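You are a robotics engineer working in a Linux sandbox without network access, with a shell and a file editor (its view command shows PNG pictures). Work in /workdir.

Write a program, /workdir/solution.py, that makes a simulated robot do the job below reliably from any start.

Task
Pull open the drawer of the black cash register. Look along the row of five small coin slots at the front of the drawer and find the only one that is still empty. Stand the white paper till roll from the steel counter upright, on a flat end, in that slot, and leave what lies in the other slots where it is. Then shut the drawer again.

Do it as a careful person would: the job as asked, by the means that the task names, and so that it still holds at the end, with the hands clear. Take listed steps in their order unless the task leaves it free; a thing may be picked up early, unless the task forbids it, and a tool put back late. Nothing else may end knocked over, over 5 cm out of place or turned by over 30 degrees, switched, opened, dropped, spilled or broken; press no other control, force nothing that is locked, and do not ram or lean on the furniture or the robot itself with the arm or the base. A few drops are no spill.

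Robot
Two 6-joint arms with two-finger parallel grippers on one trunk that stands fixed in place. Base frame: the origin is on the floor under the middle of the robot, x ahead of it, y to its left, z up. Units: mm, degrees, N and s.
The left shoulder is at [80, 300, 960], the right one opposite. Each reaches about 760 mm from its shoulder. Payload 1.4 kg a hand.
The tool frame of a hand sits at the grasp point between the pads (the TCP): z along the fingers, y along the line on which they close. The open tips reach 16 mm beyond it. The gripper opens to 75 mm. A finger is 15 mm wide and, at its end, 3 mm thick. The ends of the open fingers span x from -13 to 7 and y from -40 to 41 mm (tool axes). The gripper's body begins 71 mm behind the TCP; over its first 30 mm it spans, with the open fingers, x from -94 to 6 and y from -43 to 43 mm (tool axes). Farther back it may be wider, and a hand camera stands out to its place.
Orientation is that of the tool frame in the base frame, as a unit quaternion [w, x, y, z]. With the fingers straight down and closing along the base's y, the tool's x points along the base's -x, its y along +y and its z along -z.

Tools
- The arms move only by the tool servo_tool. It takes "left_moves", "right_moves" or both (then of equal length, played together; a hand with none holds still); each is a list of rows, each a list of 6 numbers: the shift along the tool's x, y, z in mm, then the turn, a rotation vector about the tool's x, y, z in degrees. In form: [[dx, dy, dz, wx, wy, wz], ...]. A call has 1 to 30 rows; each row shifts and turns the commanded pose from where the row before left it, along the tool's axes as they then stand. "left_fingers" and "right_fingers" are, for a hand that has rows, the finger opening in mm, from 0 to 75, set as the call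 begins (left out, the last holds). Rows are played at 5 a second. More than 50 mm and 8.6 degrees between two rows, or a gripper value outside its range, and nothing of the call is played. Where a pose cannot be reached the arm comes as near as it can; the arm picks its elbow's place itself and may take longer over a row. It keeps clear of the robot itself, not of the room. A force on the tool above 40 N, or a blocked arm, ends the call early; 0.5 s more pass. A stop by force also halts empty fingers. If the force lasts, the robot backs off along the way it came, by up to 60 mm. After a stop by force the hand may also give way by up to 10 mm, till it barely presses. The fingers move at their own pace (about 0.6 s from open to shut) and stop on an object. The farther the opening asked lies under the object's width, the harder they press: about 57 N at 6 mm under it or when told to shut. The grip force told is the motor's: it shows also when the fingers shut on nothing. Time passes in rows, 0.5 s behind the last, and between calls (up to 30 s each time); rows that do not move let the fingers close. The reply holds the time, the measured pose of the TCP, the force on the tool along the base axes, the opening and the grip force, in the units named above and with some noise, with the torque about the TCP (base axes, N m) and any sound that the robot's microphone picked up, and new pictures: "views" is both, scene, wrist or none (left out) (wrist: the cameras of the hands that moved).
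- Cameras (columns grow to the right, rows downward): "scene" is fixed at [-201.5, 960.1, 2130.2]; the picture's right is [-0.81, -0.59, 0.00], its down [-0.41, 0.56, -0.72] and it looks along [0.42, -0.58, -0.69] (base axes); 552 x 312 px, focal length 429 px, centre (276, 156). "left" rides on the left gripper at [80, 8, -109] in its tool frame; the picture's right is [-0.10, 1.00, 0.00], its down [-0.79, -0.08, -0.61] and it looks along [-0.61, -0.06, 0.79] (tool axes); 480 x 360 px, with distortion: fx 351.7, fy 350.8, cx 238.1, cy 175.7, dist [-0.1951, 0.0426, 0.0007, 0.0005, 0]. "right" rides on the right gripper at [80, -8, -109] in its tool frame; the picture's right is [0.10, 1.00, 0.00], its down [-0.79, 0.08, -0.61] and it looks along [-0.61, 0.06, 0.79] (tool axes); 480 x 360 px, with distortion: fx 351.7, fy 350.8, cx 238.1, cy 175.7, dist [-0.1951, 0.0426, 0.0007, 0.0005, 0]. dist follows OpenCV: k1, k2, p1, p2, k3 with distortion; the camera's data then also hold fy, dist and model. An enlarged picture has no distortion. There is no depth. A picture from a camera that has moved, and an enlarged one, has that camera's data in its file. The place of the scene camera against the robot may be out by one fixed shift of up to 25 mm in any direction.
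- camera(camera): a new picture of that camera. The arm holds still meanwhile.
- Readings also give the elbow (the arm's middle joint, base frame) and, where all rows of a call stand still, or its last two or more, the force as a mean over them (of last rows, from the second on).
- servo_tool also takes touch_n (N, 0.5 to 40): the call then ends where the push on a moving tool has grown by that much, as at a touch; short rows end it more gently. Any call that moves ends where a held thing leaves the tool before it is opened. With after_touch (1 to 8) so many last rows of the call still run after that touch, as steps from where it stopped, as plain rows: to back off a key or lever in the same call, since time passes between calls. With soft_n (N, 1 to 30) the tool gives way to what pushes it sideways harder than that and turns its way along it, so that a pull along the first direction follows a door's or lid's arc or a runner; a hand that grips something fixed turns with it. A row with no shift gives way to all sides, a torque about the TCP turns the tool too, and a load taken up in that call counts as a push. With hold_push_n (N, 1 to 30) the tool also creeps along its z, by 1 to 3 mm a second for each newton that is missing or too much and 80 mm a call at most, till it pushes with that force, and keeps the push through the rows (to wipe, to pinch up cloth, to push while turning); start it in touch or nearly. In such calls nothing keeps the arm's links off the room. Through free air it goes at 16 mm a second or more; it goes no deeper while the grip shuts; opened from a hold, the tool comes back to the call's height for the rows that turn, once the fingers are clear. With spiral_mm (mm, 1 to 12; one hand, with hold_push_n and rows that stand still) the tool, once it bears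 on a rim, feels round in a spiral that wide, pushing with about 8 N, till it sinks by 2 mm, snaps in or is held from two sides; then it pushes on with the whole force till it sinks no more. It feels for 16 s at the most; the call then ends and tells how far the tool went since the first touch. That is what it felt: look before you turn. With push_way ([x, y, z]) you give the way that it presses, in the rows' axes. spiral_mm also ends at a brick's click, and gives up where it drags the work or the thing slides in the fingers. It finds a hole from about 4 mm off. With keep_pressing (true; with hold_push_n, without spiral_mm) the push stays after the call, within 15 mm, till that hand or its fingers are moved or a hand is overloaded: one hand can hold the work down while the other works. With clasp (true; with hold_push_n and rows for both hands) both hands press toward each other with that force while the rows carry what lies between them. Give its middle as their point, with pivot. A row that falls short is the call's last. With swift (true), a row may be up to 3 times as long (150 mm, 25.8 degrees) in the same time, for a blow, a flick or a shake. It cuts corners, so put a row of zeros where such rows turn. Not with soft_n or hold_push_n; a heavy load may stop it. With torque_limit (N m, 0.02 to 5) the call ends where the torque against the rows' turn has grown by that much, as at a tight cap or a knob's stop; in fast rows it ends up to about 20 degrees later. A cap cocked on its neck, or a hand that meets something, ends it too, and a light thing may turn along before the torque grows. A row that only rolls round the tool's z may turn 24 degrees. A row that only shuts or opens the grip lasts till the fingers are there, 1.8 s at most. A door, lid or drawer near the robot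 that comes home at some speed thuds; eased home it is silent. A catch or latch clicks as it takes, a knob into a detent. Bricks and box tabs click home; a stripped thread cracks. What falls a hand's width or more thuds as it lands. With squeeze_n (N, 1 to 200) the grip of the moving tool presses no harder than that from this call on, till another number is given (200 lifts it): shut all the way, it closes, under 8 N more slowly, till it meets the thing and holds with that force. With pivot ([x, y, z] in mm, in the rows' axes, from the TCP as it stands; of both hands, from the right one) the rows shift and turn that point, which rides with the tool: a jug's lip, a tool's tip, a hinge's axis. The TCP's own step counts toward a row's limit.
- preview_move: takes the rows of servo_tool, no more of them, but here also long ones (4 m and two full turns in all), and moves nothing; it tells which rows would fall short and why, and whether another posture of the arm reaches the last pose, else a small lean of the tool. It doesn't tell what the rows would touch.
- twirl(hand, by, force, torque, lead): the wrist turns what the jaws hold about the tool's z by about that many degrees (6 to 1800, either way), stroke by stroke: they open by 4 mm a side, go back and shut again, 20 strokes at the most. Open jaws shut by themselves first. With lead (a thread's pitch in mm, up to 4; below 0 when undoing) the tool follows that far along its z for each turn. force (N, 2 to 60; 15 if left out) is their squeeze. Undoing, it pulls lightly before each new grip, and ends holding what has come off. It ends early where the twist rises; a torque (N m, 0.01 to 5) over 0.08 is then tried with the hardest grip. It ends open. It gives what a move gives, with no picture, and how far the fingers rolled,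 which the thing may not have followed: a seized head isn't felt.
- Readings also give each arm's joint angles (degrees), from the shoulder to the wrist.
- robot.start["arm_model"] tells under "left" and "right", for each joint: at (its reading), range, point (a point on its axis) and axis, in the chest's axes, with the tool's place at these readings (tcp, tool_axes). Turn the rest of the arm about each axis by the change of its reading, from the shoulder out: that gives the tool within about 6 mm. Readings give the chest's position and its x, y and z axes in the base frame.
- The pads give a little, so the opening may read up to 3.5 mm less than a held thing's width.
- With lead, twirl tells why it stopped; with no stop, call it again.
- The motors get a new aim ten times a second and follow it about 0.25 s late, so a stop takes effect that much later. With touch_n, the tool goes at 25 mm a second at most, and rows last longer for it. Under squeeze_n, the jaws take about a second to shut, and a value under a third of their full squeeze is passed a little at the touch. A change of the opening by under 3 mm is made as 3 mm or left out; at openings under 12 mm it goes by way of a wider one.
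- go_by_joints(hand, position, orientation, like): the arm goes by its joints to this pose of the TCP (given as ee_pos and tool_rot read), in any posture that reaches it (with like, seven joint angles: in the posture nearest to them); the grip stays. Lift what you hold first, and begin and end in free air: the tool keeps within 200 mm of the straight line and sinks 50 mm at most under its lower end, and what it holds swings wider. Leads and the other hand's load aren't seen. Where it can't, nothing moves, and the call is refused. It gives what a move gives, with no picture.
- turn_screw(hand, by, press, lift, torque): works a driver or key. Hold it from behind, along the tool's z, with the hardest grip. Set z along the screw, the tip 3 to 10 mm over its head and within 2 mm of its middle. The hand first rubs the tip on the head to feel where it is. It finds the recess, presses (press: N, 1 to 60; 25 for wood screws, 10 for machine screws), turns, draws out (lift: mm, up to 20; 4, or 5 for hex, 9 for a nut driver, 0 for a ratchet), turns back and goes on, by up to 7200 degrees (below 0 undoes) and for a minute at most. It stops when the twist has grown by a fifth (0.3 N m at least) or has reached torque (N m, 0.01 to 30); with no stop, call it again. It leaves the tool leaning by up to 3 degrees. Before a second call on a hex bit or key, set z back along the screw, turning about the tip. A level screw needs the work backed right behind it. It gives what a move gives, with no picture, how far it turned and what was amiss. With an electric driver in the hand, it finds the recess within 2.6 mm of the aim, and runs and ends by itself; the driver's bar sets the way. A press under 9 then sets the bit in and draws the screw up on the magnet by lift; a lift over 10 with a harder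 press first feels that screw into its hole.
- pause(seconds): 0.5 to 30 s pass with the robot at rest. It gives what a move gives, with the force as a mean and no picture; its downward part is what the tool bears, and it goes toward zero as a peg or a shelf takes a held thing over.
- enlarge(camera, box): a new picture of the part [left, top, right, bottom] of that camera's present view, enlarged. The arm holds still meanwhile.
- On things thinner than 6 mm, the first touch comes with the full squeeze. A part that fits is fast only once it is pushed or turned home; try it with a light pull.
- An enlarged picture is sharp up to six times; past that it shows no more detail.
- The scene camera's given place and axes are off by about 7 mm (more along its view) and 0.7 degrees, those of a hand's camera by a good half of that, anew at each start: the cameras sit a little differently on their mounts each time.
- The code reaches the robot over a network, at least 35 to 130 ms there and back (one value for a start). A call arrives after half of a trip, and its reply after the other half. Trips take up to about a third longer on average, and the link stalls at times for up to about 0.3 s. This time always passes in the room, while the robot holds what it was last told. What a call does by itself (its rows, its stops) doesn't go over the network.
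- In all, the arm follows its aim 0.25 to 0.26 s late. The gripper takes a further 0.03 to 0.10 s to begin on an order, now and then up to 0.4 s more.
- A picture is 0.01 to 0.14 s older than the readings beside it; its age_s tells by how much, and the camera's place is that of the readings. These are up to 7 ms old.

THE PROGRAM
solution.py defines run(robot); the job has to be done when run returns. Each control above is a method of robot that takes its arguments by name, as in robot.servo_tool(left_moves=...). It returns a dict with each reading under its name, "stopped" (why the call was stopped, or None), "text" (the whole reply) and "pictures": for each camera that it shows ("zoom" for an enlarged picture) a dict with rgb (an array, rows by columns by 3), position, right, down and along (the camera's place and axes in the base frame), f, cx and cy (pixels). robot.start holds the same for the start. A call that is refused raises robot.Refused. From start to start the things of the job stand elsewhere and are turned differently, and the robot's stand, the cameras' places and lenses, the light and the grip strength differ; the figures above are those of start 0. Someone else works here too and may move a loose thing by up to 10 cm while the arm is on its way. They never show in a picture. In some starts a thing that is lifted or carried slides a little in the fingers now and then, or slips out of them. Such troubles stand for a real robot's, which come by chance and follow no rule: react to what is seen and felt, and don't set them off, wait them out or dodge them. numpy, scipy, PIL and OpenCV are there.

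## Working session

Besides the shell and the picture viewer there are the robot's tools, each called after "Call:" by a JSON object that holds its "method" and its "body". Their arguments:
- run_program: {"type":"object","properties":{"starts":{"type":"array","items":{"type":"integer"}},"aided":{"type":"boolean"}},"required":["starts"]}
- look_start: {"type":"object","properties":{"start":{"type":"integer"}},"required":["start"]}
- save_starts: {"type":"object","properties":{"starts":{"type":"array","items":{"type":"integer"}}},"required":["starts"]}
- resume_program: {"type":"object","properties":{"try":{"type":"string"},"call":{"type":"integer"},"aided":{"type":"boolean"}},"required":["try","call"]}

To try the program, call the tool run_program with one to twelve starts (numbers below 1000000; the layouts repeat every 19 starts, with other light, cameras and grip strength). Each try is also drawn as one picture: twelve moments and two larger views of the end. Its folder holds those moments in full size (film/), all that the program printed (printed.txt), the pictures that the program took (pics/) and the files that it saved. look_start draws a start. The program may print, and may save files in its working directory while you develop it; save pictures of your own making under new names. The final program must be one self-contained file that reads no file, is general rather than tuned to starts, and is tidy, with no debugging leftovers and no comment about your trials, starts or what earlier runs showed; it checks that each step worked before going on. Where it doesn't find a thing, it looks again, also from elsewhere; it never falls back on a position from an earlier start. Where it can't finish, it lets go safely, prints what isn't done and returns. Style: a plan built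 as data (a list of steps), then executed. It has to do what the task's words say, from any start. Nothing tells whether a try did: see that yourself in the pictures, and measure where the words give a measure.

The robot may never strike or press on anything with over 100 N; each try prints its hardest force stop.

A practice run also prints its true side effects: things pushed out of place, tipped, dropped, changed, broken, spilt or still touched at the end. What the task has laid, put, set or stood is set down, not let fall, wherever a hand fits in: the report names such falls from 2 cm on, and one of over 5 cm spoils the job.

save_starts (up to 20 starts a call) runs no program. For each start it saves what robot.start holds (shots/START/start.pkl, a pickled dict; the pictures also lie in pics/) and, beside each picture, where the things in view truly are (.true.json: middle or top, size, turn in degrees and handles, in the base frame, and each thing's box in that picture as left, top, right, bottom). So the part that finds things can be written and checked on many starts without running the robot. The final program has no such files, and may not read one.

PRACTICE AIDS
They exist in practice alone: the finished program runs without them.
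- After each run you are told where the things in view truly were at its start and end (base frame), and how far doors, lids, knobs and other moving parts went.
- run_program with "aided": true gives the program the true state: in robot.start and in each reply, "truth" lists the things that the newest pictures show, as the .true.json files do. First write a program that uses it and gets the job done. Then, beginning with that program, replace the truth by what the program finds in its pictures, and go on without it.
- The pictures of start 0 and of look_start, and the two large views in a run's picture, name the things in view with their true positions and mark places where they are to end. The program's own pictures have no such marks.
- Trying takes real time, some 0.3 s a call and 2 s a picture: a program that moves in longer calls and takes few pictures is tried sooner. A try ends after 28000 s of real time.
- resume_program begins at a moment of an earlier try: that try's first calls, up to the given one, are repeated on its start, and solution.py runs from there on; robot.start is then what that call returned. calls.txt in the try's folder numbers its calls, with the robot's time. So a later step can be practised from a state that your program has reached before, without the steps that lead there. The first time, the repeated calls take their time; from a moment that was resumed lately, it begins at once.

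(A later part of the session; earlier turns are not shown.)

Call:
{"method": "run_program", "body": {"starts": [2,3,4,5,6,7,8,10], "aided": true}}

```text
start 2: the program ran to its end; ended at 38 s after 26 calls; force stops 2, the hardest at 51 N; side effects: none; picture: runs/008_start2/film.png
truly, at the start (base frame, mm): cash register cash drawer middle [875.0, -100.0, 936.0], slid to 0.0 (shut 0.0, open 300.0); till roll middle [518.0, 290.0, 925.0], turned 67.0 degrees
truly, at the end (base frame, mm): cash register cash drawer middle [875.0, -100.0, 936.0], slid to -0.0 (shut 0.0, open 300.0); till roll middle [518.0, 290.0, 925.0], turned 67.0 degrees; cash register one key middle [850.0, -75.0, 1061.0], slid to -0.0 (shut 0.0, open 2.0)
truly, parts that move: cash register cash drawer slides from 0 (shut) to 300 (open) mm: 0 at the start, 0 to 0 on the way, -0 at the end; cash register cash key slides from 0 (shut) to 2 (open) mm: -0 at the start, -0 to -0 on the way, -0 at the end; cash register one key slides from 0 (shut) to 2 (open) mm: -0 at the start, -0 to -0 on the way, -0 at the end; cash register five key slides from 0 (shut) to 2 (open) mm: -0 at the start, -0 to -0 on the way, -0 at the end; cash register void key slides from 0 (shut) to 2 (open) mm: -0 at the start, -0 to -0 on the way, -0 at the end
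ngs are from after the stop); the commanded pose is now the measured one
touch right t 14.4 cmd [ 720. -100.  950.] err [-41.8   0.4   3.9] rot [-0.7  2.6 -0.8] F [-21.7, -7.1, 2.9] open 55.8 0.0 q [19.1, 42.3, 0.0, 91.6, -25.2, 109.2, 95.6] None
back right t 15.2 cmd [ 716. -100.  950.] err [-37.9   0.5   4.3] rot [-0.7  2.6 -0.8] F [-13.7, -3.2, 2.6] open 55.8 0.1 q [19.1, 42.3, 0.0, 91.6, -25.2, 109.2, 95.6] None
grip right t 17.3 cmd [ 716. -100.  950.] err [-35.5   1.7   5.1] rot [-0.4  1.9 -0.5] F [-4.4, -0.9, 1.9] open 0.0 40.2 q [19.1, 42.8, 0.0, 91.2, -26.2, 108.9, 95.4] None
pull right t 21.7 cmd [ 436. -100.  950.] err [-30.    3.9  12.5] rot [-0.4  1.6 -0.3] F [3.9, 2.0, -2.3] open 0.0 40.0 q [40.8, -2.7, 0.0, 154.2, -39.9, 129.1, 103.6] None
{'name': 'cash register cash drawer', 'centre': [875.0, -100.0, 936.0], 'handles': [[706.0, -100.0, 956.0]], 'moves': 'slides', 'axis': [-1.0, 0.0, 0.0], 'now': -0.0, 'shut_open': [0.0, 300.0]}
open right t 23.6 cmd [ 436. -100.  950.] err [-31.    3.   11.5] rot [-0.5  1.6 -0.3] F [2.9, 1.7, -0.2] open 56.1 0.1 q [40.9, -2.8, 0.0, 154.4, -40.0, 129.4, 103.6] None
back right t 24.4 cmd [ 401. -100.  950.] err [-29.   5.  13.] rot [-0.5  1.4 -0.3] F [4.4, 2.1, -2.1] open 56.1 0.2 q [46.8, -8.9, 0.0, 158.6, -36.2, 134.7, 106.6] None
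up right t 25.7 cmd [ 401. -100. 1050.] err [-29.1   4.5   6.1] rot [-0.6  2.  -0.6] F [1.4, -0.5, -3.9] open 56.1 0.1 q [38.4, -25.5, 0.0, 135.8, 10.0, 115.7, 104.0] None
top right t 28.4 cmd [ 574.1 -102.7 1164.2] err [-26.8   3.1  11.3] rot [-0.7  0.6 -0.6] F [0.8, 0.3, -0.1] open 74.9 0.0 q [10.2, 33.9, 0.0, 34.9, 72.8, 62.8, 115.2] None
park right t 31.9 cmd [ 395.3 -389.8 1053.8] err [-29.4   6.5  13.1] rot [ 0.3  2.2 -0.7] F [4.8, 0.0, 3.9] open 74.9 0.0 q [-15.0, -3.7, 0.0, 89.8, 66.0, 90.5, 0.4] None
up left t 33.7 cmd [ 305.8  300.  1030. ] err [ 0.3  0.5 -4.5] rot [ 0.2  0.5 -0.2] F [-1.7, -0.3, -5.0] open 74.9 0.1 q [0.0, -13.1, 0.0, 105.6, 68.0, 90.1, -0.3] None
rollview left t 35.0 cmd [ 380.  300. 1120.] err [-4.   0.1 -0.8] rot [-0.1 -0.2  0.3] F [-4.9, -0.8, -5.8] open 74.9 0.0 q [-0.6, 4.1, 0.0, 68.1, 82.7, 87.7, -4.8] None
hover left t 36.7 cmd [ 762.  -18. 1080.] err [-265.   218.6   33.6] rot [ 2.3  8.9 13.1] F [-5.2, 2.3, -2.5] open 74.9 0.1 q [12.7, 36.5, 0.0, 24.7, 88.0, 90.1, 1.3] None
hover left t 37.9 cmd [ 792.  -38. 1040.] err [-268.1  227.3   21.8] rot [ 2.6  9.8 13.2] F [-4.0, 0.9, -2.2] open 74.9 0.1 q [13.4, 34.8, 0.0, 41.7, 73.5, 90.5, 2.0] None

start 3: the program ran to its end; ended at 36 s after 26 calls; force stops 2, the hardest at 49 N; side effects: none; picture: runs/008_start3/film.png
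truly, at the start (base frame, mm): cash register cash drawer middle [875.0, -150.0, 936.0], slid to 0.0 (shut 0.0, open 300.0); till roll middle [666.0, 126.0, 925.0], turned -39.0 degrees
truly, at the end (base frame, mm): cash register cash drawer middle [875.0, -150.0, 936.0], slid to -0.0 (shut 0.0, open 300.0); till roll middle [666.0, 126.0, 925.0], turned -39.0 degrees; beer token middle [805.0, -25.0, 926.0], turned 0.0 degrees
truly, parts that move: cash register cash drawer slides from 0 (shut) to 300 (open) mm: 0 at the start, 0 to 0 on the way, -0 at the end; cash register cash key slides from 0 (shut) to 2 (open) mm: -0 at the start, -0 to -0 on the way, -0 at the end; cash register one key slides from 0 (shut) to 2 (open) mm: -0 at the start, -0 to -0 on the way, -0 at the end; cash register five key slides from 0 (shut) to 2 (open) mm: -0 at the start, -0 to -0 on the way, -0 at the end; cash register void key slides from 0 (shut) to 2 (open) mm: -0 at the start, -0 to -0 on the way, -0 at the end
 limit at 49 N (the readings are from after the stop); the commanded pose is now the measured one
touch right t 13.3 cmd [ 720. -150.  950.] err [-46.6   2.6   4. ] rot [0.1 2.2 0.6] F [-24.0, -5.8, 3.1] open 55.6 0.0 q [13.2, 39.1, 0.0, 98.1, -29.6, 101.9, 93.9] None
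back right t 14.1 cmd [ 716. -150.  950.] err [-42.6   2.8   4.4] rot [0.  2.2 0.6] F [-16.6, -3.7, 3.6] open 55.6 0.1 q [13.2, 39.1, 0.0, 98.1, -29.6, 102.0, 93.9] None
grip right t 15.9 cmd [ 716. -150.  950.] err [-41.1   2.8   1.6] rot [0.1 2.1 0.7] F [-6.1, -1.3, 0.5] open 0.0 38.8 q [13.2, 39.7, 0.0, 97.9, -30.1, 101.9, 93.8] None
pull right t 20.3 cmd [ 436. -150.  950.] err [-34.9   1.7  11.6] rot [0.2 1.3 0.6] F [5.0, 0.8, -2.2] open 0.0 37.6 q [30.1, -10.5, 0.0, 162.4, -43.3, 118.2, 99.2] None
{'name': 'cash register cash drawer', 'centre': [875.0, -150.0, 936.0], 'handles': [[706.0, -150.0, 956.0]], 'moves': 'slides', 'axis': [-1.0, 0.0, 0.0], 'now': -0.0, 'shut_open': [0.0, 300.0]}
open right t 22.1 cmd [ 436. -150.  950.] err [-36.4   0.7   8.6] rot [-0.2  1.8  0.6] F [2.4, -0.1, -2.5] open 55.8 0.1 q [30.1, -10.5, 0.0, 162.7, -43.0, 118.1, 99.2] None
back right t 22.9 cmd [ 401. -150.  950.] err [-35.2   1.2  13.6] rot [0.1 1.3 0.7] F [4.6, 0.0, -0.9] open 55.8 0.0 q [35.6, -21.0, 0.0, 167.4, -36.6, 123.3, 101.2] None
up right t 24.1 cmd [ 401. -150. 1050.] err [-33.6  -0.6   7.5] rot [0.1 1.7 0.3] F [0.6, 2.5, -2.6] open 55.8 0.0 q [25.0, -34.9, 0.0, 141.1, 11.1, 102.9, 97.1] None
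top right t 26.8 cmd [ 574.  -150.4 1164. ] err [-31.3   1.4   9.8] rot [-0.1  0.7  0.8] F [-9.3, 0.6, -6.1] open 74.9 0.1 q [3.2, 32.0, 0.0, 37.8, 75.4, 58.0, 107.9] None
park right t 30.3 cmd [ 395.1 -389.7 1053.9] err [-30.9   1.9  11. ] rot [0.6 1.9 0.7] F [1.2, 0.3, 1.2] open 74.9 0.1 q [-16.4, -4.0, 0.0, 90.6, 65.4, 88.9, -1.9] None
up left t 31.9 cmd [ 370.  300. 1030.] err [ 2.9  0.6 -3.3] rot [-0.1  0.3 -0. ] F [-0.1, -0.6, -1.5] open 75.1 0.0 q [-0.2, 1.1, 0.0, 92.7, 66.5, 89.8, -0.2] None
rollview left t 33.1 cmd [ 380.  300. 1120.] err [ 0.8  1.  -0.5] rot [0.1 0.  0.4] F [-4.8, -2.4, -5.8] open 75.1 0.2 q [-0.6, 5.4, 0.0, 66.5, 83.1, 87.8, -4.8] None
hover left t 34.8 cmd [ 762.  -68. 1080.] err [-270.4  258.2   24.8] rot [ 3.1 11.1 15.6] F [3.2, -0.3, 2.8] open 75.1 0.0 q [14.1, 37.5, 0.0, 24.6, 89.3, 90.2, 2.2] None
hover left t 35.9 cmd [ 792.  -88. 1040.] err [-268.9  267.4   28.3] rot [ 2.1  8.5 15.8] F [-10.5, 3.3, -7.8] open 75.1 0.0 q [14.5, 34.0, 0.0, 42.1, 72.6, 90.4, 2.5] None

start 4: the program ran to its end; ended at 36 s after 26 calls; force stops 2, the hardest at 40 N; side effects: none; picture: runs/008_start4/film.png
truly, at the start (base frame, mm): cash register cash drawer middle [925.0, -50.0, 936.0], slid to 0.0 (shut 0.0, open 300.0); till roll middle [642.0, 190.0, 925.0], turned -19.0 degrees
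truly, at the end (base frame, mm): cash register cash drawer middle [925.0, -50.0, 936.0], slid to -0.0 (shut 0.0, open 300.0); till roll middle [642.0, 190.0, 925.0], turned -19.0 degrees
truly, parts that move: cash register cash drawer slides from 0 (shut) to 300 (open) mm: 0 at the start, 0 to 0 on the way, -0 at the end; cash register cash key slides from 0 (shut) to 2 (open) mm: -0 at the start, -0 to -0 on the way, -0 at the end; cash register one key slides from 0 (shut) to 2 (open) mm: -0 at the start, -0 to -0 on the way, -0 at the end; cash register five key slides from 0 (shut) to 2 (open) mm: -0 at the start, -0 to -0 on the way, -0 at the end; cash register void key slides from 0 (shut) to 2 (open) mm: -0 at the start, -0 to -0 on the way, -0 at the end
ts limit at 40 N (the readings are from after the stop); the commanded pose is now the measured one
touch right t 13.5 cmd [770. -50. 950.] err [-46.1  -0.5  10.2] rot [-2.7  5.9 -0.8] F [-20.5, -7.1, 2.4] open 55.6 0.0 q [22.5, 55.2, 0.0, 62.4, -4.9, 112.5, 96.2] None
back right t 14.4 cmd [766. -50. 950.] err [-41.9  -0.2  10.7] rot [-2.7  5.7 -1. ] F [-5.1, -1.0, 3.3] open 55.6 0.0 q [22.6, 55.3, 0.0, 62.4, -5.1, 112.8, 96.2] None
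grip right t 16.0 cmd [766. -50. 950.] err [-38.3   0.9  16.7] rot [-1.8  3.9 -0.8] F [-2.0, -0.5, 2.0] open 0.0 34.0 q [22.4, 55.5, 0.0, 62.4, -7.5, 112.4, 96.2] None
pull right t 20.4 cmd [486. -50. 950.] err [-33.1   4.9  26.2] rot [-2.   4.3 -0.4] F [4.1, 2.2, -1.7] open 0.0 33.9 q [42.2, 7.5, 0.0, 135.0, -27.0, 130.3, 105.0] None
{'name': 'cash register cash drawer', 'centre': [925.0, -50.0, 936.0], 'handles': [[756.0, -50.0, 956.0]], 'moves': 'slides', 'axis': [-1.0, 0.0, 0.0], 'now': -0.0, 'shut_open': [0.0, 300.0]}
open right t 22.3 cmd [486. -50. 950.] err [-33.1   4.4  26.2] rot [-2.   4.3 -0.4] F [2.2, 1.8, -1.1] open 56.3 0.1 q [42.2, 7.4, 0.0, 135.0, -26.9, 130.3, 105.0] None
back right t 23.1 cmd [451. -50. 950.] err [-33.6   5.2  29.6] rot [-1.9  4.1 -0.2] F [4.4, 3.3, -0.2] open 56.3 0.2 q [46.9, 1.6, 0.0, 139.9, -24.3, 134.3, 107.7] None
up right t 24.3 cmd [ 451.  -50. 1050.] err [-30.8   7.5  22.1] rot [-2.5  4.7 -0.9] F [-1.9, -1.5, -3.7] open 56.3 0.0 q [40.8, -7.7, 0.0, 116.8, 15.3, 117.8, 105.8] None
top right t 26.4 cmd [ 590.3  -58.7 1157.6] err [-30.1  31.5  18.2] rot [-11.   -6.9  -0.9] F [-6.2, -2.1, -3.0] open 75.1 0.0 q [21.4, 42.3, 0.0, 20.3, 71.4, 78.7, 115.1] None
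park right t 30.0 cmd [ 395.2 -389.8 1053.9] err [-25.1  21.6  57. ] rot [-10.6  -4.6  -0.8] F [5.6, 1.6, 5.7] open 75.1 0.1 q [-5.8, -8.1, 0.0, 87.0, 65.0, 103.5, 3.2] None
up left t 31.8 cmd [ 370.  300. 1030.] err [-1.4  1.7 -4.1] rot [0.5 0.7 0.1] F [-2.7, 1.0, -4.0] open 75.1 0.0 q [0.0, 0.5, 0.0, 93.4, 66.8, 90.5, -0.1] None
rollview left t 33.0 cmd [ 380.  300. 1120.] err [ 1.2  0.6 -0.3] rot [ 0.3 -0.1  0.4] F [-4.3, -0.6, -6.6] open 75.1 0.0 q [-0.4, 5.4, 0.0, 66.6, 83.0, 88.3, -4.7] None
hover left t 34.5 cmd [ 812.   32. 1080.] err [-315.8  200.6   33.4] rot [ 2.1  9.8 11. ] F [-7.7, 2.6, -7.4] open 75.1 0.0 q [8.6, 34.2, 0.0, 28.7, 87.1, 89.4, -0.2] None
hover left t 35.6 cmd [ 842.   12. 1040.] err [-320.8  205.6   20.2] rot [ 2.2 10.9 11. ] F [2.3, -0.2, 2.2] open 75.1 0.0 q [10.0, 33.1, 0.0, 44.6, 73.4, 89.9, 1.0] None

start 5: the program ran to its end; ended at 34 s after 26 calls; force stops 2, the hardest at 46 N; side effects: none; picture: runs/008_start5/film.png
truly, at the start (base frame, mm): cash register cash drawer middle [825.0, -100.0, 936.0], slid to 0.0 (shut 0.0, open 300.0); till roll middle [526.0, 261.0, 925.0], turned 49.0 degrees
truly, at the end (base frame, mm): cash register cash drawer middle [825.0, -100.0, 936.0], slid to -0.0 (shut 0.0, open 300.0); till roll middle [526.0, 261.0, 925.0], turned 49.0 degrees; cash register one key middle [800.0, -75.0, 1061.0], slid to -0.0 (shut 0.0, open 2.0); cash register five key middle [823.0, -99.0, 1068.0], slid to -0.0 (shut 0.0, open 2.0); round tray middle [880.0, 350.0, 912.0], turned 0.0 degrees
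truly, parts that move: cash register cash drawer slides from 0 (shut) to 300 (open) mm: 0 at the start, 0 to 0 on the way, -0 at the end; cash register cash key slides from 0 (shut) to 2 (open) mm: -0 at the start, -0 to -0 on the way, -0 at the end; cash register one key slides from 0 (shut) to 2 (open) mm: -0 at the start, -0 to -0 on the way, -0 at the end; cash register five key slides from 0 (shut) to 2 (open) mm: -0 at the start, -0 to -0 on the way, -0 at the end; cash register void key slides from 0 (shut) to 2 (open) mm: -0 at the start, -0 to -0 on the way, -0 at the end
dings are from after the stop); the commanded pose is now the measured one
touch right t 12.9 cmd [ 670. -100.  950.] err [-49.5   1.    4.4] rot [-0.5  1.4 -0.3] F [-20.0, -6.7, 2.8] open 55.8 0.0 q [21.5, 32.9, 0.0, 109.5, -34.7, 111.0, 96.1] None
back right t 13.7 cmd [ 666. -100.  950.] err [-45.5   1.2   4.8] rot [-0.4  1.4 -0.4] F [-13.8, -3.8, 2.9] open 55.8 0.0 q [21.6, 32.8, 0.0, 109.5, -34.7, 111.1, 96.1] None
grip right t 15.4 cmd [ 666. -100.  950.] err [-41.2   1.3  10.2] rot [-0.1  0.7 -0.5] F [-4.6, -0.9, 1.9] open 0.0 38.4 q [21.4, 33.1, 0.0, 108.4, -34.7, 111.1, 96.2] None
pull right t 19.4 cmd [ 411. -100.  950.] err [-38.5   3.1   8.1] rot [-0.3  1.3 -0.4] F [5.4, 2.7, -3.1] open 0.0 37.6 q [46.4, -7.6, 0.0, 159.5, -38.9, 134.3, 106.2] None
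{'name': 'cash register cash drawer', 'centre': [825.0, -100.0, 936.0], 'handles': [[656.0, -100.0, 956.0]], 'moves': 'slides', 'axis': [-1.0, 0.0, 0.0], 'now': -0.0, 'shut_open': [0.0, 300.0]}
open right t 21.1 cmd [ 411. -100.  950.] err [-39.9   1.8   7.6] rot [-0.1  1.2 -0.2] F [1.2, 0.5, -0.3] open 55.5 0.2 q [46.4, -7.9, 0.0, 160.1, -39.3, 134.3, 106.2] None
back right t 21.9 cmd [ 376. -100.  950.] err [-40.1   2.5   9.4] rot [-0.2  1.4 -0.1] F [3.1, 1.6, 0.5] open 55.5 0.1 q [53.8, -15.7, 0.0, 163.2, -30.9, 140.9, 110.9] None
up right t 23.0 cmd [ 376. -100. 1050.] err [-40.2   3.    4.2] rot [-0.5  1.  -0.3] F [-0.4, -0.1, -3.5] open 55.5 0.1 q [44.8, -33.0, 0.0, 140.3, 13.6, 121.1, 106.9] None
top right t 25.6 cmd [ 554.5 -102.3 1168.6] err [-36.5   2.2   5.9] rot [-0.8  0.4  0.1] F [-2.9, -0.6, -3.6] open 74.4 0.0 q [10.6, 27.3, 0.0, 44.3, 72.8, 62.7, 113.3] None
park right t 29.0 cmd [ 395.3 -389.9 1053.9] err [-39.4   4.    8.6] rot [0.2 1.4 0. ] F [0.9, 0.8, -0.6] open 74.4 0.0 q [-16.2, -6.6, 0.0, 93.8, 64.2, 89.6, -1.2] None
up left t 30.5 cmd [ 370.  300. 1030.] err [-0.7  1.7 -2.9] rot [0.4 0.5 0.2] F [-3.6, -0.4, -4.2] open 75.0 0.1 q [-0.1, 0.6, 0.0, 93.1, 66.9, 90.4, 0.0] None
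rollview left t 31.8 cmd [ 380.  300. 1120.] err [-0.3  0.3  0.3] rot [ 0.2 -0.2  0.3] F [-1.2, -1.2, -2.6] open 75.0 0.0 q [-0.4, 5.0, 0.0, 66.9, 83.0, 88.1, -4.7] None
hover left t 33.3 cmd [ 712.  -18. 1080.] err [-204.2  197.    26.1] rot [ 2.1  7.9 12.9] F [-6.9, 1.8, -4.6] open 75.0 0.1 q [15.1, 39.0, 0.0, 22.9, 86.2, 90.3, 1.9] None
hover left t 34.3 cmd [ 742.  -38. 1040.] err [-208.   206.6   15.4] rot [ 2.5  9.3 13.1] F [4.6, -1.5, 3.6] open 75.0 0.1 q [15.4, 39.1, 0.0, 36.3, 74.3, 90.4, 2.3] None

start 6: the program ran to its end; ended at 35 s after 26 calls; force stops 0; side effects: none; picture: runs/008_start6/film.png
truly, at the start (base frame, mm): cash register cash drawer middle [875.0, -100.0, 936.0], slid to 0.0 (shut 0.0, open 300.0); till roll middle [601.0, 195.0, 925.0], turned -35.0 degrees
truly, at the end (base frame, mm): cash register cash drawer middle [598.0, -100.0, 936.0], slid to 276.9 (shut 0.0, open 300.0); till roll middle [601.0, 195.0, 925.0], turned -35.0 degrees; second cash register coin slot top [516.0, -38.0, 923.0], turned -90.0 degrees; beer token middle [539.0, 25.0, 926.0], turned 0.0 degrees; beer token middle [539.0, -100.0, 926.0], turned 0.0 degrees; beer token middle [539.0, -162.0, 926.0], turned 0.0 degrees; beer token middle [539.0, -225.0, 926.0], turned 0.0 degrees; cash register one key middle [850.0, -75.0, 1061.0], slid to -0.0 (shut 0.0, open 2.0); cash register cash key middle [827.0, -219.0, 1054.0], slid to -0.0 (shut 0.0, open 2.0); cash register five key middle [873.0, -99.0, 1068.0], slid to -0.0 (shut 0.0, open 2.0); cash register void key middle [896.0, -219.0, 1076.0], slid to -0.0 (shut 0.0, open 2.0)
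truly, parts that move: cash register cash drawer slides from 0 (shut) to 300 (open) mm: 0 at the start, 0 to 276.9 on the way, 276.9 at the end; cash register cash key slides from 0 (shut) to 2 (open) mm: -0 at the start, -0 to -0 on the way, -0 at the end; cash register one key slides from 0 (shut) to 2 (open) mm: -0 at the start, -0 to -0 on the way, -0 at the end; cash register five key slides from 0 (shut) to 2 (open) mm: -0 at the start, -0 to -0 on the way, -0 at the end; cash register void key slides from 0 (shut) to 2 (open) mm: -0 at the start, -0 to -0 on the way, -0 at the end
100.  950.] err [-1.2  1.2  5.2] rot [ 0.4 -0.7  0.1] F [-9.6, -2.2, 1.4] open 56.0 0.0 q [17.7, 49.1, 0.0, 82.5, -26.6, 107.0, 94.9] None
touch right t 13.3 cmd [ 720. -100.  950.] err [-0.9  0.9  5.6] rot [ 0.4 -0.7  0.1] F [-7.2, -1.5, 0.8] open 56.0 0.1 q [17.4, 50.7, 0.0, 79.3, -25.1, 106.7, 94.8] None
back right t 14.1 cmd [ 716. -100.  950.] err [0.9 0.8 1.8] rot [ 0.2 -0.2  0.1] F [4.2, 2.0, 0.4] open 56.0 0.1 q [17.5, 50.6, 0.0, 80.1, -25.2, 106.7, 94.8] None
grip right t 15.8 cmd [ 716. -100.  950.] err [0.7 0.9 1.1] rot [ 0.1 -0.3  0.1] F [0.7, 1.4, 0.0] open 27.7 52.8 q [17.5, 50.6, 0.0, 80.2, -25.4, 106.8, 94.7] None
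pull right t 20.2 cmd [ 436. -100.  950.] err [ 3.4  2.3 -0.4] rot [-0.9 -1.   0.3] F [4.8, 3.2, 1.0] open 27.3 53.4 q [35.9, 8.2, 0.0, 151.6, -52.7, 124.7, 98.9] None
{'name': 'cash register cash drawer', 'centre': [598.0, -100.0, 936.0], 'handles': [[429.0, -100.0, 956.0]], 'moves': 'slides', 'axis': [-1.0, 0.0, 0.0], 'now': 276.8, 'shut_open': [0.0, 300.0]}
open right t 21.8 cmd [ 436. -100.  950.] err [2.3 1.9 0. ] rot [-0.2 -0.5  0.3] F [1.4, 1.7, -2.5] open 56.3 0.1 q [35.9, 7.5, 0.0, 151.6, -51.4, 124.4, 100.0] None
back right t 22.5 cmd [ 401. -100.  950.] err [4.3 0.1 1.2] rot [ 0.2 -0.3  0.6] F [4.6, 2.4, -2.5] open 56.3 0.0 q [39.9, 1.4, 0.0, 157.5, -50.2, 127.7, 101.9] None
up right t 23.7 cmd [ 401. -100. 1050.] err [-0.2 -0.1 -5.4] rot [-0.2  0.4 -0. ] F [-1.6, -0.1, -4.1] open 56.3 0.1 q [33.2, -20.4, 0.0, 137.3, 0.4, 111.0, 100.3] None
top right t 25.9 cmd [ 453.2 -101.6 1180.5] err [ 0.  -0.9 -0.4] rot [-0.5 -0.2  0.2] F [-6.5, 0.5, -7.1] open 75.0 0.1 q [12.0, 17.4, 0.0, 53.3, 79.3, 63.5, 110.5] None
park right t 29.3 cmd [ 395.2 -389.8 1053.9] err [ 3.2  0.8 -0.4] rot [ 0.4  0.1 -0.1] F [4.6, -0.3, 2.8] open 75.0 0.1 q [-14.9, 0.9, 0.0, 89.0, 60.4, 89.8, 0.3] None
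up left t 30.8 cmd [ 370.  300. 1030.] err [ 1.1  1.1 -6.7] rot [ 0.   0.5 -0.2] F [1.7, 1.1, -0.4] open 75.0 0.1 q [-0.2, 0.8, 0.0, 93.8, 66.0, 90.0, -0.3] None
rollview left t 32.0 cmd [ 380.  300. 1120.] err [-1.8  1.7  0.5] rot [-0.1 -0.5  0.5] F [-5.1, -2.0, -5.3] open 75.0 0.2 q [-0.8, 4.4, 0.0, 67.4, 82.7, 87.7, -4.9] None
hover left t 34.4 cmd [ 485.  -18. 1080.] err [1.  1.7 0.6] rot [-0.5 -0.1  0.7] F [-8.2, 5.5, -6.0] open 75.0 0.0 q [36.6, 41.6, 0.0, 29.9, 68.2, 90.2, 0.7] None
hover left t 35.4 cmd [ 515.  -38. 1040.] err [-2.1  0.9  1.6] rot [-0.3 -0.   0.5] F [-0.8, 1.1, 0.1] open 75.0 0.1 q [36.7, 51.4, 0.0, 21.7, 66.7, 90.2, 0.6] None

start 7: the program ran to its end; ended at 36 s after 26 calls; force stops 2, the hardest at 48 N; side effects: none; picture: runs/008_start7/film.png
truly, at the start (base frame, mm): cash register cash drawer middle [875.0, -100.0, 936.0], slid to 0.0 (shut 0.0, open 300.0); till roll middle [622.0, 305.0, 925.0], turned 34.0 degrees
truly, at the end (base frame, mm): cash register cash drawer middle [875.0, -100.0, 936.0], slid to -0.0 (shut 0.0, open 300.0); till roll middle [622.0, 305.0, 925.0], turned 34.0 degrees; cash register one key middle [850.0, -75.0, 1061.0], slid to -0.0 (shut 0.0, open 2.0); beer token middle [810.0, -100.0, 926.0], turned 0.0 degrees
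truly, parts that move: cash register cash drawer slides from 0 (shut) to 300 (open) mm: 0 at the start, 0 to 0 on the way, -0 at the end; cash register cash key slides from 0 (shut) to 2 (open) mm: -0 at the start, -0 to -0 on the way, -0 at the end; cash register one key slides from 0 (shut) to 2 (open) mm: -0 at the start, -0 to -0 on the way, -0 at the end; cash register five key slides from 0 (shut) to 2 (open) mm: -0 at the start, -0 to -0 on the way, -0 at the end; cash register void key slides from 0 (shut) to 2 (open) mm: -0 at the start, -0 to -0 on the way, -0 at the end
ings are from after the stop); the commanded pose is now the measured one
touch right t 13.2 cmd [ 720. -100.  950.] err [-45.6  -0.9   4.8] rot [-0.4  2.5 -0.6] F [-23.6, -6.6, 2.3] open 55.7 0.1 q [19.1, 41.5, 0.0, 93.1, -26.0, 108.9, 95.7] None
back right t 14.0 cmd [ 716. -100.  950.] err [-41.9  -0.8   5.6] rot [-0.4  2.4 -0.7] F [-12.5, -2.2, 2.4] open 55.7 0.1 q [19.1, 41.4, 0.0, 93.1, -26.0, 109.0, 95.7] None
grip right t 15.8 cmd [ 716. -100.  950.] err [-38.8  -0.5   8.5] rot [-0.2  1.4 -0.4] F [-5.1, -0.6, 1.0] open 0.0 35.2 q [18.9, 41.8, 0.0, 92.7, -27.2, 108.6, 95.5] None
pull right t 20.1 cmd [ 436. -100.  950.] err [-34.3   1.6  12. ] rot [-0.2  1.5 -0.3] F [4.3, 1.4, -1.9] open 0.0 35.0 q [41.0, -3.7, 0.0, 155.3, -40.1, 129.3, 103.7] None
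{'name': 'cash register cash drawer', 'centre': [875.0, -100.0, 936.0], 'handles': [[706.0, -100.0, 956.0]], 'moves': 'slides', 'axis': [-1.0, 0.0, 0.0], 'now': -0.0, 'shut_open': [0.0, 300.0]}
open right t 22.3 cmd [ 436. -100.  950.] err [-34.1   1.6  11.8] rot [-0.2  1.5 -0.3] F [0.5, -1.0, 0.0] open 56.3 0.1 q [41.0, -3.6, 0.0, 155.3, -40.1, 129.3, 103.7] None
back right t 23.1 cmd [ 401. -100.  950.] err [-33.5   2.3  12.6] rot [-0.2  1.5 -0.3] F [4.7, 3.2, -1.4] open 56.3 0.0 q [47.0, -10.3, 0.0, 159.6, -35.6, 134.8, 106.8] None
up right t 24.3 cmd [ 401. -100. 1050.] err [-33.6   2.5   6.4] rot [-0.5  2.1 -0.4] F [-1.7, -0.8, -4.4] open 56.3 0.1 q [38.6, -26.7, 0.0, 136.3, 10.9, 115.7, 104.0] None
top right t 26.9 cmd [ 574.  -102.8 1164.1] err [-31.7   0.5  10.3] rot [-0.3  0.8 -0.2] F [-9.2, 0.3, -6.3] open 75.0 0.1 q [9.7, 31.5, 0.0, 39.4, 71.0, 61.9, 114.8] None
park right t 30.3 cmd [ 395.1 -389.9 1053.8] err [-34.2   2.9  12.1] rot [ 0.3  2.  -0.6] F [1.4, 0.5, 2.9] open 75.0 0.0 q [-16.0, -4.6, 0.0, 90.9, 65.7, 90.0, -0.5] None
up left t 31.9 cmd [ 370.  300. 1030.] err [ 0.7 -1.4 -4.3] rot [-0.2  0.7 -0.3] F [-1.4, -0.3, -4.7] open 75.0 0.0 q [0.2, 0.9, 0.0, 93.1, 66.7, 89.8, -0.1] None
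rollview left t 33.0 cmd [ 380.  300. 1120.] err [-0.8 -0.9  0. ] rot [ 0.1 -0.2 -0. ] F [-4.6, -0.7, -5.9] open 75.0 0.0 q [-0.3, 4.9, 0.0, 67.0, 83.0, 87.7, -4.9] None
hover left t 34.6 cmd [ 762.  -18. 1080.] err [-264.   218.2   17. ] rot [ 3.2 12.  13.3] F [7.4, -0.6, 5.5] open 75.0 0.1 q [12.7, 38.9, 0.0, 24.1, 89.4, 90.0, 1.4] None
hover left t 35.6 cmd [ 792.  -38. 1040.] err [-266.7  227.3   28.7] rot [ 2.   8.5 13.2] F [-7.5, 1.9, -3.9] open 75.0 0.2 q [13.3, 34.2, 0.0, 41.5, 73.0, 90.3, 1.9] None

start 8: the program ran to its end; ended at 35 s after 26 calls; force stops 1, the hardest at 46 N; side effects: none; picture: runs/008_start8/film.png
truly, at the start (base frame, mm): cash register cash drawer middle [875.0, -150.0, 936.0], slid to 0.0 (shut 0.0, open 300.0); till roll middle [572.0, 174.0, 925.0], turned -144.0 degrees
truly, at the end (base frame, mm): cash register cash drawer middle [599.0, -150.0, 936.0], slid to 276.3 (shut 0.0, open 300.0); second cash register coin slot top [516.0, -88.0, 923.0], turned -90.0 degrees; beer token middle [503.0, -25.0, 926.0], turned 0.0 degrees; beer token middle [503.0, -150.0, 926.0], turned 0.0 degrees; beer token middle [503.0, -212.0, 926.0], turned 0.0 degrees; cash register one key middle [850.0, -125.0, 1061.0], slid to -0.0 (shut 0.0, open 2.0); cash register five key middle [873.0, -149.0, 1068.0], slid to -0.0 (shut 0.0, open 2.0); cash register cash key middle [827.0, -269.0, 1054.0], slid to -0.0 (shut 0.0, open 2.0)
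truly, parts that move: cash register cash drawer slides from 0 (shut) to 300 (open) mm: 0 at the start, 0 to 276.4 on the way, 276.3 at the end; cash register cash key slides from 0 (shut) to 2 (open) mm: -0 at the start, -0 to -0 on the way, -0 at the end; cash register one key slides from 0 (shut) to 2 (open) mm: -0 at the start, -0 to -0 on the way, -0 at the end; cash register five key slides from 0 (shut) to 2 (open) mm: -0 at the start, -0 to -0 on the way, -0 at the end; cash register void key slides from 0 (shut) to 2 (open) mm: -0 at the start, -0 to -0 on the way, -0 at the end
720. -150.  950.] err [-17.    2.    6.9] rot [0.5 0.6 0.9] F [-2.0, -0.4, 1.3] open 56.0 0.0 q [12.3, 44.6, 0.0, 89.3, -28.0, 100.9, 93.6] stopped in row 2 (right hand): the force on the tool passed its limit at 46 N (the readings are from after the stop); the commanded pose is now the measured one
back right t 13.7 cmd [ 716. -150.  950.] err [-14.1   2.1   5.8] rot [0.5 0.4 0.9] F [3.8, 0.5, 0.2] open 56.0 0.1 q [12.3, 44.6, 0.0, 89.8, -28.7, 100.9, 93.6] None
grip right t 15.3 cmd [ 716. -150.  950.] err [-11.5   1.   13.7] rot [-0.7 -1.7  0.2] F [4.3, 1.1, -0.4] open 29.4 54.5 q [12.5, 44.6, 0.0, 89.7, -30.7, 102.1, 92.2] None
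pull right t 19.7 cmd [ 436. -150.  950.] err [-8.3  0.  13.4] rot [-1.7 -1.4  1. ] F [4.8, 2.7, 0.0] open 28.7 51.2 q [26.7, -2.6, 0.0, 159.3, -51.7, 115.4, 94.8] None
{'name': 'cash register cash drawer', 'centre': [599.0, -150.0, 936.0], 'handles': [[430.0, -150.0, 956.0]], 'moves': 'slides', 'axis': [-1.0, 0.0, 0.0], 'now': 276.4, 'shut_open': [0.0, 300.0]}
open right t 21.2 cmd [ 436. -150.  950.] err [-9.  -0.9 10.3] rot [ 0.  -0.3  0.5] F [1.9, 1.5, -0.6] open 55.6 0.2 q [26.7, -2.8, 0.0, 159.3, -50.4, 115.4, 97.1] None
back right t 22.0 cmd [ 401. -150.  950.] err [-8.9 -0.1  6.2] rot [0.2 0.1 0.5] F [3.1, -0.8, 0.8] open 55.6 0.1 q [31.3, -9.7, 0.0, 165.6, -48.5, 119.5, 99.1] None
up right t 23.1 cmd [ 401. -150. 1050.] err [-15.   -1.5   0.9] rot [0.3 1.  0.7] F [-2.1, 1.5, -3.6] open 55.6 0.1 q [22.3, -30.5, 0.0, 141.4, 5.5, 100.2, 95.6] None
top right t 25.5 cmd [ 453.5 -151.8 1180.7] err [-13.8  -1.5   6.6] rot [ 0.1 -0.2  0.7] F [-8.6, 1.2, -8.0] open 74.9 0.0 q [3.6, 14.9, 0.0, 54.4, 85.0, 58.8, 101.7] None
park right t 28.9 cmd [ 395. -390. 1054.] err [-10.3  -1.6   5.2] rot [1.  0.8 0.6] F [3.9, -0.4, 2.6] open 74.9 0.1 q [-16.4, -0.8, 0.0, 89.2, 62.7, 88.3, -1.4] None
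up left t 30.4 cmd [ 370.  300. 1030.] err [ 1.8 -0.6 -6.4] rot [ 0.1  1.  -0.1] F [4.8, 1.4, 1.2] open 74.9 0.1 q [0.2, 1.3, 0.0, 93.1, 66.6, 90.1, 0.0] None
rollview left t 31.8 cmd [ 380.  300. 1120.] err [-1.8 -0.8  0.2] rot [0.1 0.  0.2] F [1.3, -0.4, 1.3] open 74.9 0.0 q [-0.2, 5.0, 0.0, 66.8, 83.3, 88.0, -4.6] None
hover left t 34.2 cmd [ 486.  -68. 1080.] err [-11.1  51.2   6. ] rot [0.3 1.6 5.4] F [-2.5, 2.2, -0.6] open 74.9 0.0 q [37.5, 46.9, 0.0, 17.3, 77.4, 91.0, 2.3] None
hover left t 35.2 cmd [ 516.  -88. 1040.] err [-17.8  55.1   4.5] rot [1.1 2.3 5.4] F [-1.9, 0.3, 1.0] open 74.9 0.1 q [37.3, 54.0, 0.0, 14.2, 74.3, 90.9, 2.1] None

start 10: the program ran to its end; ended at 36 s after 26 calls; force stops 2, the hardest at 43 N; side effects: none; picture: runs/008_start10/film.png
truly, at the start (base frame, mm): cash register cash drawer middle [825.0, -50.0, 936.0], slid to 0.0 (shut 0.0, open 300.0); till roll middle [556.0, 355.0, 925.0], turned 123.0 degrees
truly, at the end (base frame, mm): cash register cash drawer middle [825.0, -50.0, 936.0], slid to -0.0 (shut 0.0, open 300.0); till roll middle [556.0, 355.0, 925.0], turned 123.0 degrees; cash register one key middle [800.0, -25.0, 1061.0], slid to -0.0 (shut 0.0, open 2.0); cash register five key middle [823.0, -49.0, 1068.0], slid to -0.0 (shut 0.0, open 2.0); round tray middle [880.0, 400.0, 912.0], turned 0.0 degrees
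truly, parts that move: cash register cash drawer slides from 0 (shut) to 300 (open) mm: 0 at the start, 0 to 0 on the way, -0 at the end; cash register cash key slides from 0 (shut) to 2 (open) mm: -0 at the start, -0 to -0 on the way, -0 at the end; cash register one key slides from 0 (shut) to 2 (open) mm: -0 at the start, -0 to -0 on the way, -0 at the end; cash register void key slides from 0 (shut) to 2 (open) mm: -0 at the start, -0 to -0 on the way, -0 at the end; cash register five key slides from 0 (shut) to 2 (open) mm: -0 at the start, -0 to -0 on the way, -0 at the end
it at 40 N (the readings are from after the stop); the commanded pose is now the measured one
touch right t 13.6 cmd [670. -50. 950.] err [-44.5   2.1   2.1] rot [-0.9  2.1 -0.7] F [-22.0, -9.4, 3.2] open 55.8 0.2 q [27.4, 37.4, 0.0, 101.1, -29.3, 117.0, 98.1] None
back right t 14.3 cmd [666. -50. 950.] err [-40.9   2.2   2.7] rot [-0.8  1.9 -0.8] F [-7.1, -1.6, 2.1] open 55.8 0.1 q [27.5, 37.3, 0.0, 101.2, -29.4, 117.3, 98.1] None
grip right t 16.1 cmd [666. -50. 950.] err [-38.9   2.4   3.8] rot [-0.6  1.6 -0.4] F [-3.5, -2.2, 0.8] open 0.0 37.6 q [27.3, 37.5, 0.0, 100.9, -29.8, 116.6, 98.0] None
pull right t 20.1 cmd [411. -50. 950.] err [-33.3   4.1   7.4] rot [-0.7  1.7 -0.2] F [4.2, 1.0, 0.3] open 0.0 37.2 q [53.1, 1.4, 0.0, 149.5, -34.1, 140.4, 110.7] None
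{'name': 'cash register cash drawer', 'centre': [825.0, -50.0, 936.0], 'handles': [[656.0, -50.0, 956.0]], 'moves': 'slides', 'axis': [-1.0, 0.0, 0.0], 'now': -0.0, 'shut_open': [0.0, 300.0]}
open right t 22.3 cmd [411. -50. 950.] err [-33.5   3.7   7.1] rot [-0.7  1.7 -0.2] F [-0.5, -0.7, -0.8] open 55.8 0.1 q [53.1, 1.4, 0.0, 149.6, -34.2, 140.4, 110.7] None
back right t 23.1 cmd [376. -50. 950.] err [-34.6   4.3   7.9] rot [-0.5  1.9  0.1] F [2.5, 3.3, -1.5] open 55.8 0.1 q [59.8, -3.9, 0.0, 152.7, -27.6, 145.9, 116.1] None
up right t 24.2 cmd [ 376.  -50. 1050.] err [-34.6   6.    3.4] rot [-1.   1.9 -0.2] F [-0.4, -3.0, -4.5] open 55.8 0.1 q [52.8, -20.9, 0.0, 132.5, 13.5, 127.6, 112.5] None
top right t 26.7 cmd [ 552.9  -54.3 1167.1] err [-33.1  19.9   6.4] rot [-5.6 -3.6  0.4] F [-7.8, -1.9, -6.6] open 74.7 0.0 q [20.6, 31.1, 0.0, 38.4, 70.0, 72.5, 117.6] None
park right t 30.1 cmd [ 395.1 -389.6 1053.8] err [-24.7   9.7  30. ] rot [-4.8 -2.5  0.6] F [3.9, -0.1, 3.5] open 74.7 0.2 q [-11.8, -7.2, 0.0, 91.1, 62.5, 94.9, -0.1] None
up left t 31.9 cmd [ 370.  300. 1030.] err [-1.9  1.4 -2.3] rot [-0.   0.8  0.2] F [5.2, 0.6, 1.6] open 75.0 0.0 q [-0.3, 0.5, 0.0, 93.0, 67.3, 90.1, 0.0] None
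rollview left t 33.0 cmd [ 380.  300. 1120.] err [-1.5  1.7 -0.8] rot [ 0.  -0.1  0.1] F [-5.4, -0.8, -6.5] open 75.0 0.1 q [-0.8, 4.8, 0.0, 67.2, 83.0, 87.6, -5.3] None
hover left t 34.8 cmd [ 712.   32. 1080.] err [-176.1  157.3   42.6] rot [-0.4  1.2 10.3] F [0.2, 1.2, -0.7] open 75.0 0.1 q [12.9, 39.9, 0.0, 20.1, 81.0, 89.6, 0.8] None
hover left t 35.8 cmd [ 742.   12. 1040.] err [-198.7  168.4   -0.6] rot [ 2.7 10.6 10.3] F [14.6, -2.4, 5.7] open 75.0 0.0 q [13.7, 40.9, 0.0, 36.6, 73.3, 89.9, 1.4] None
```

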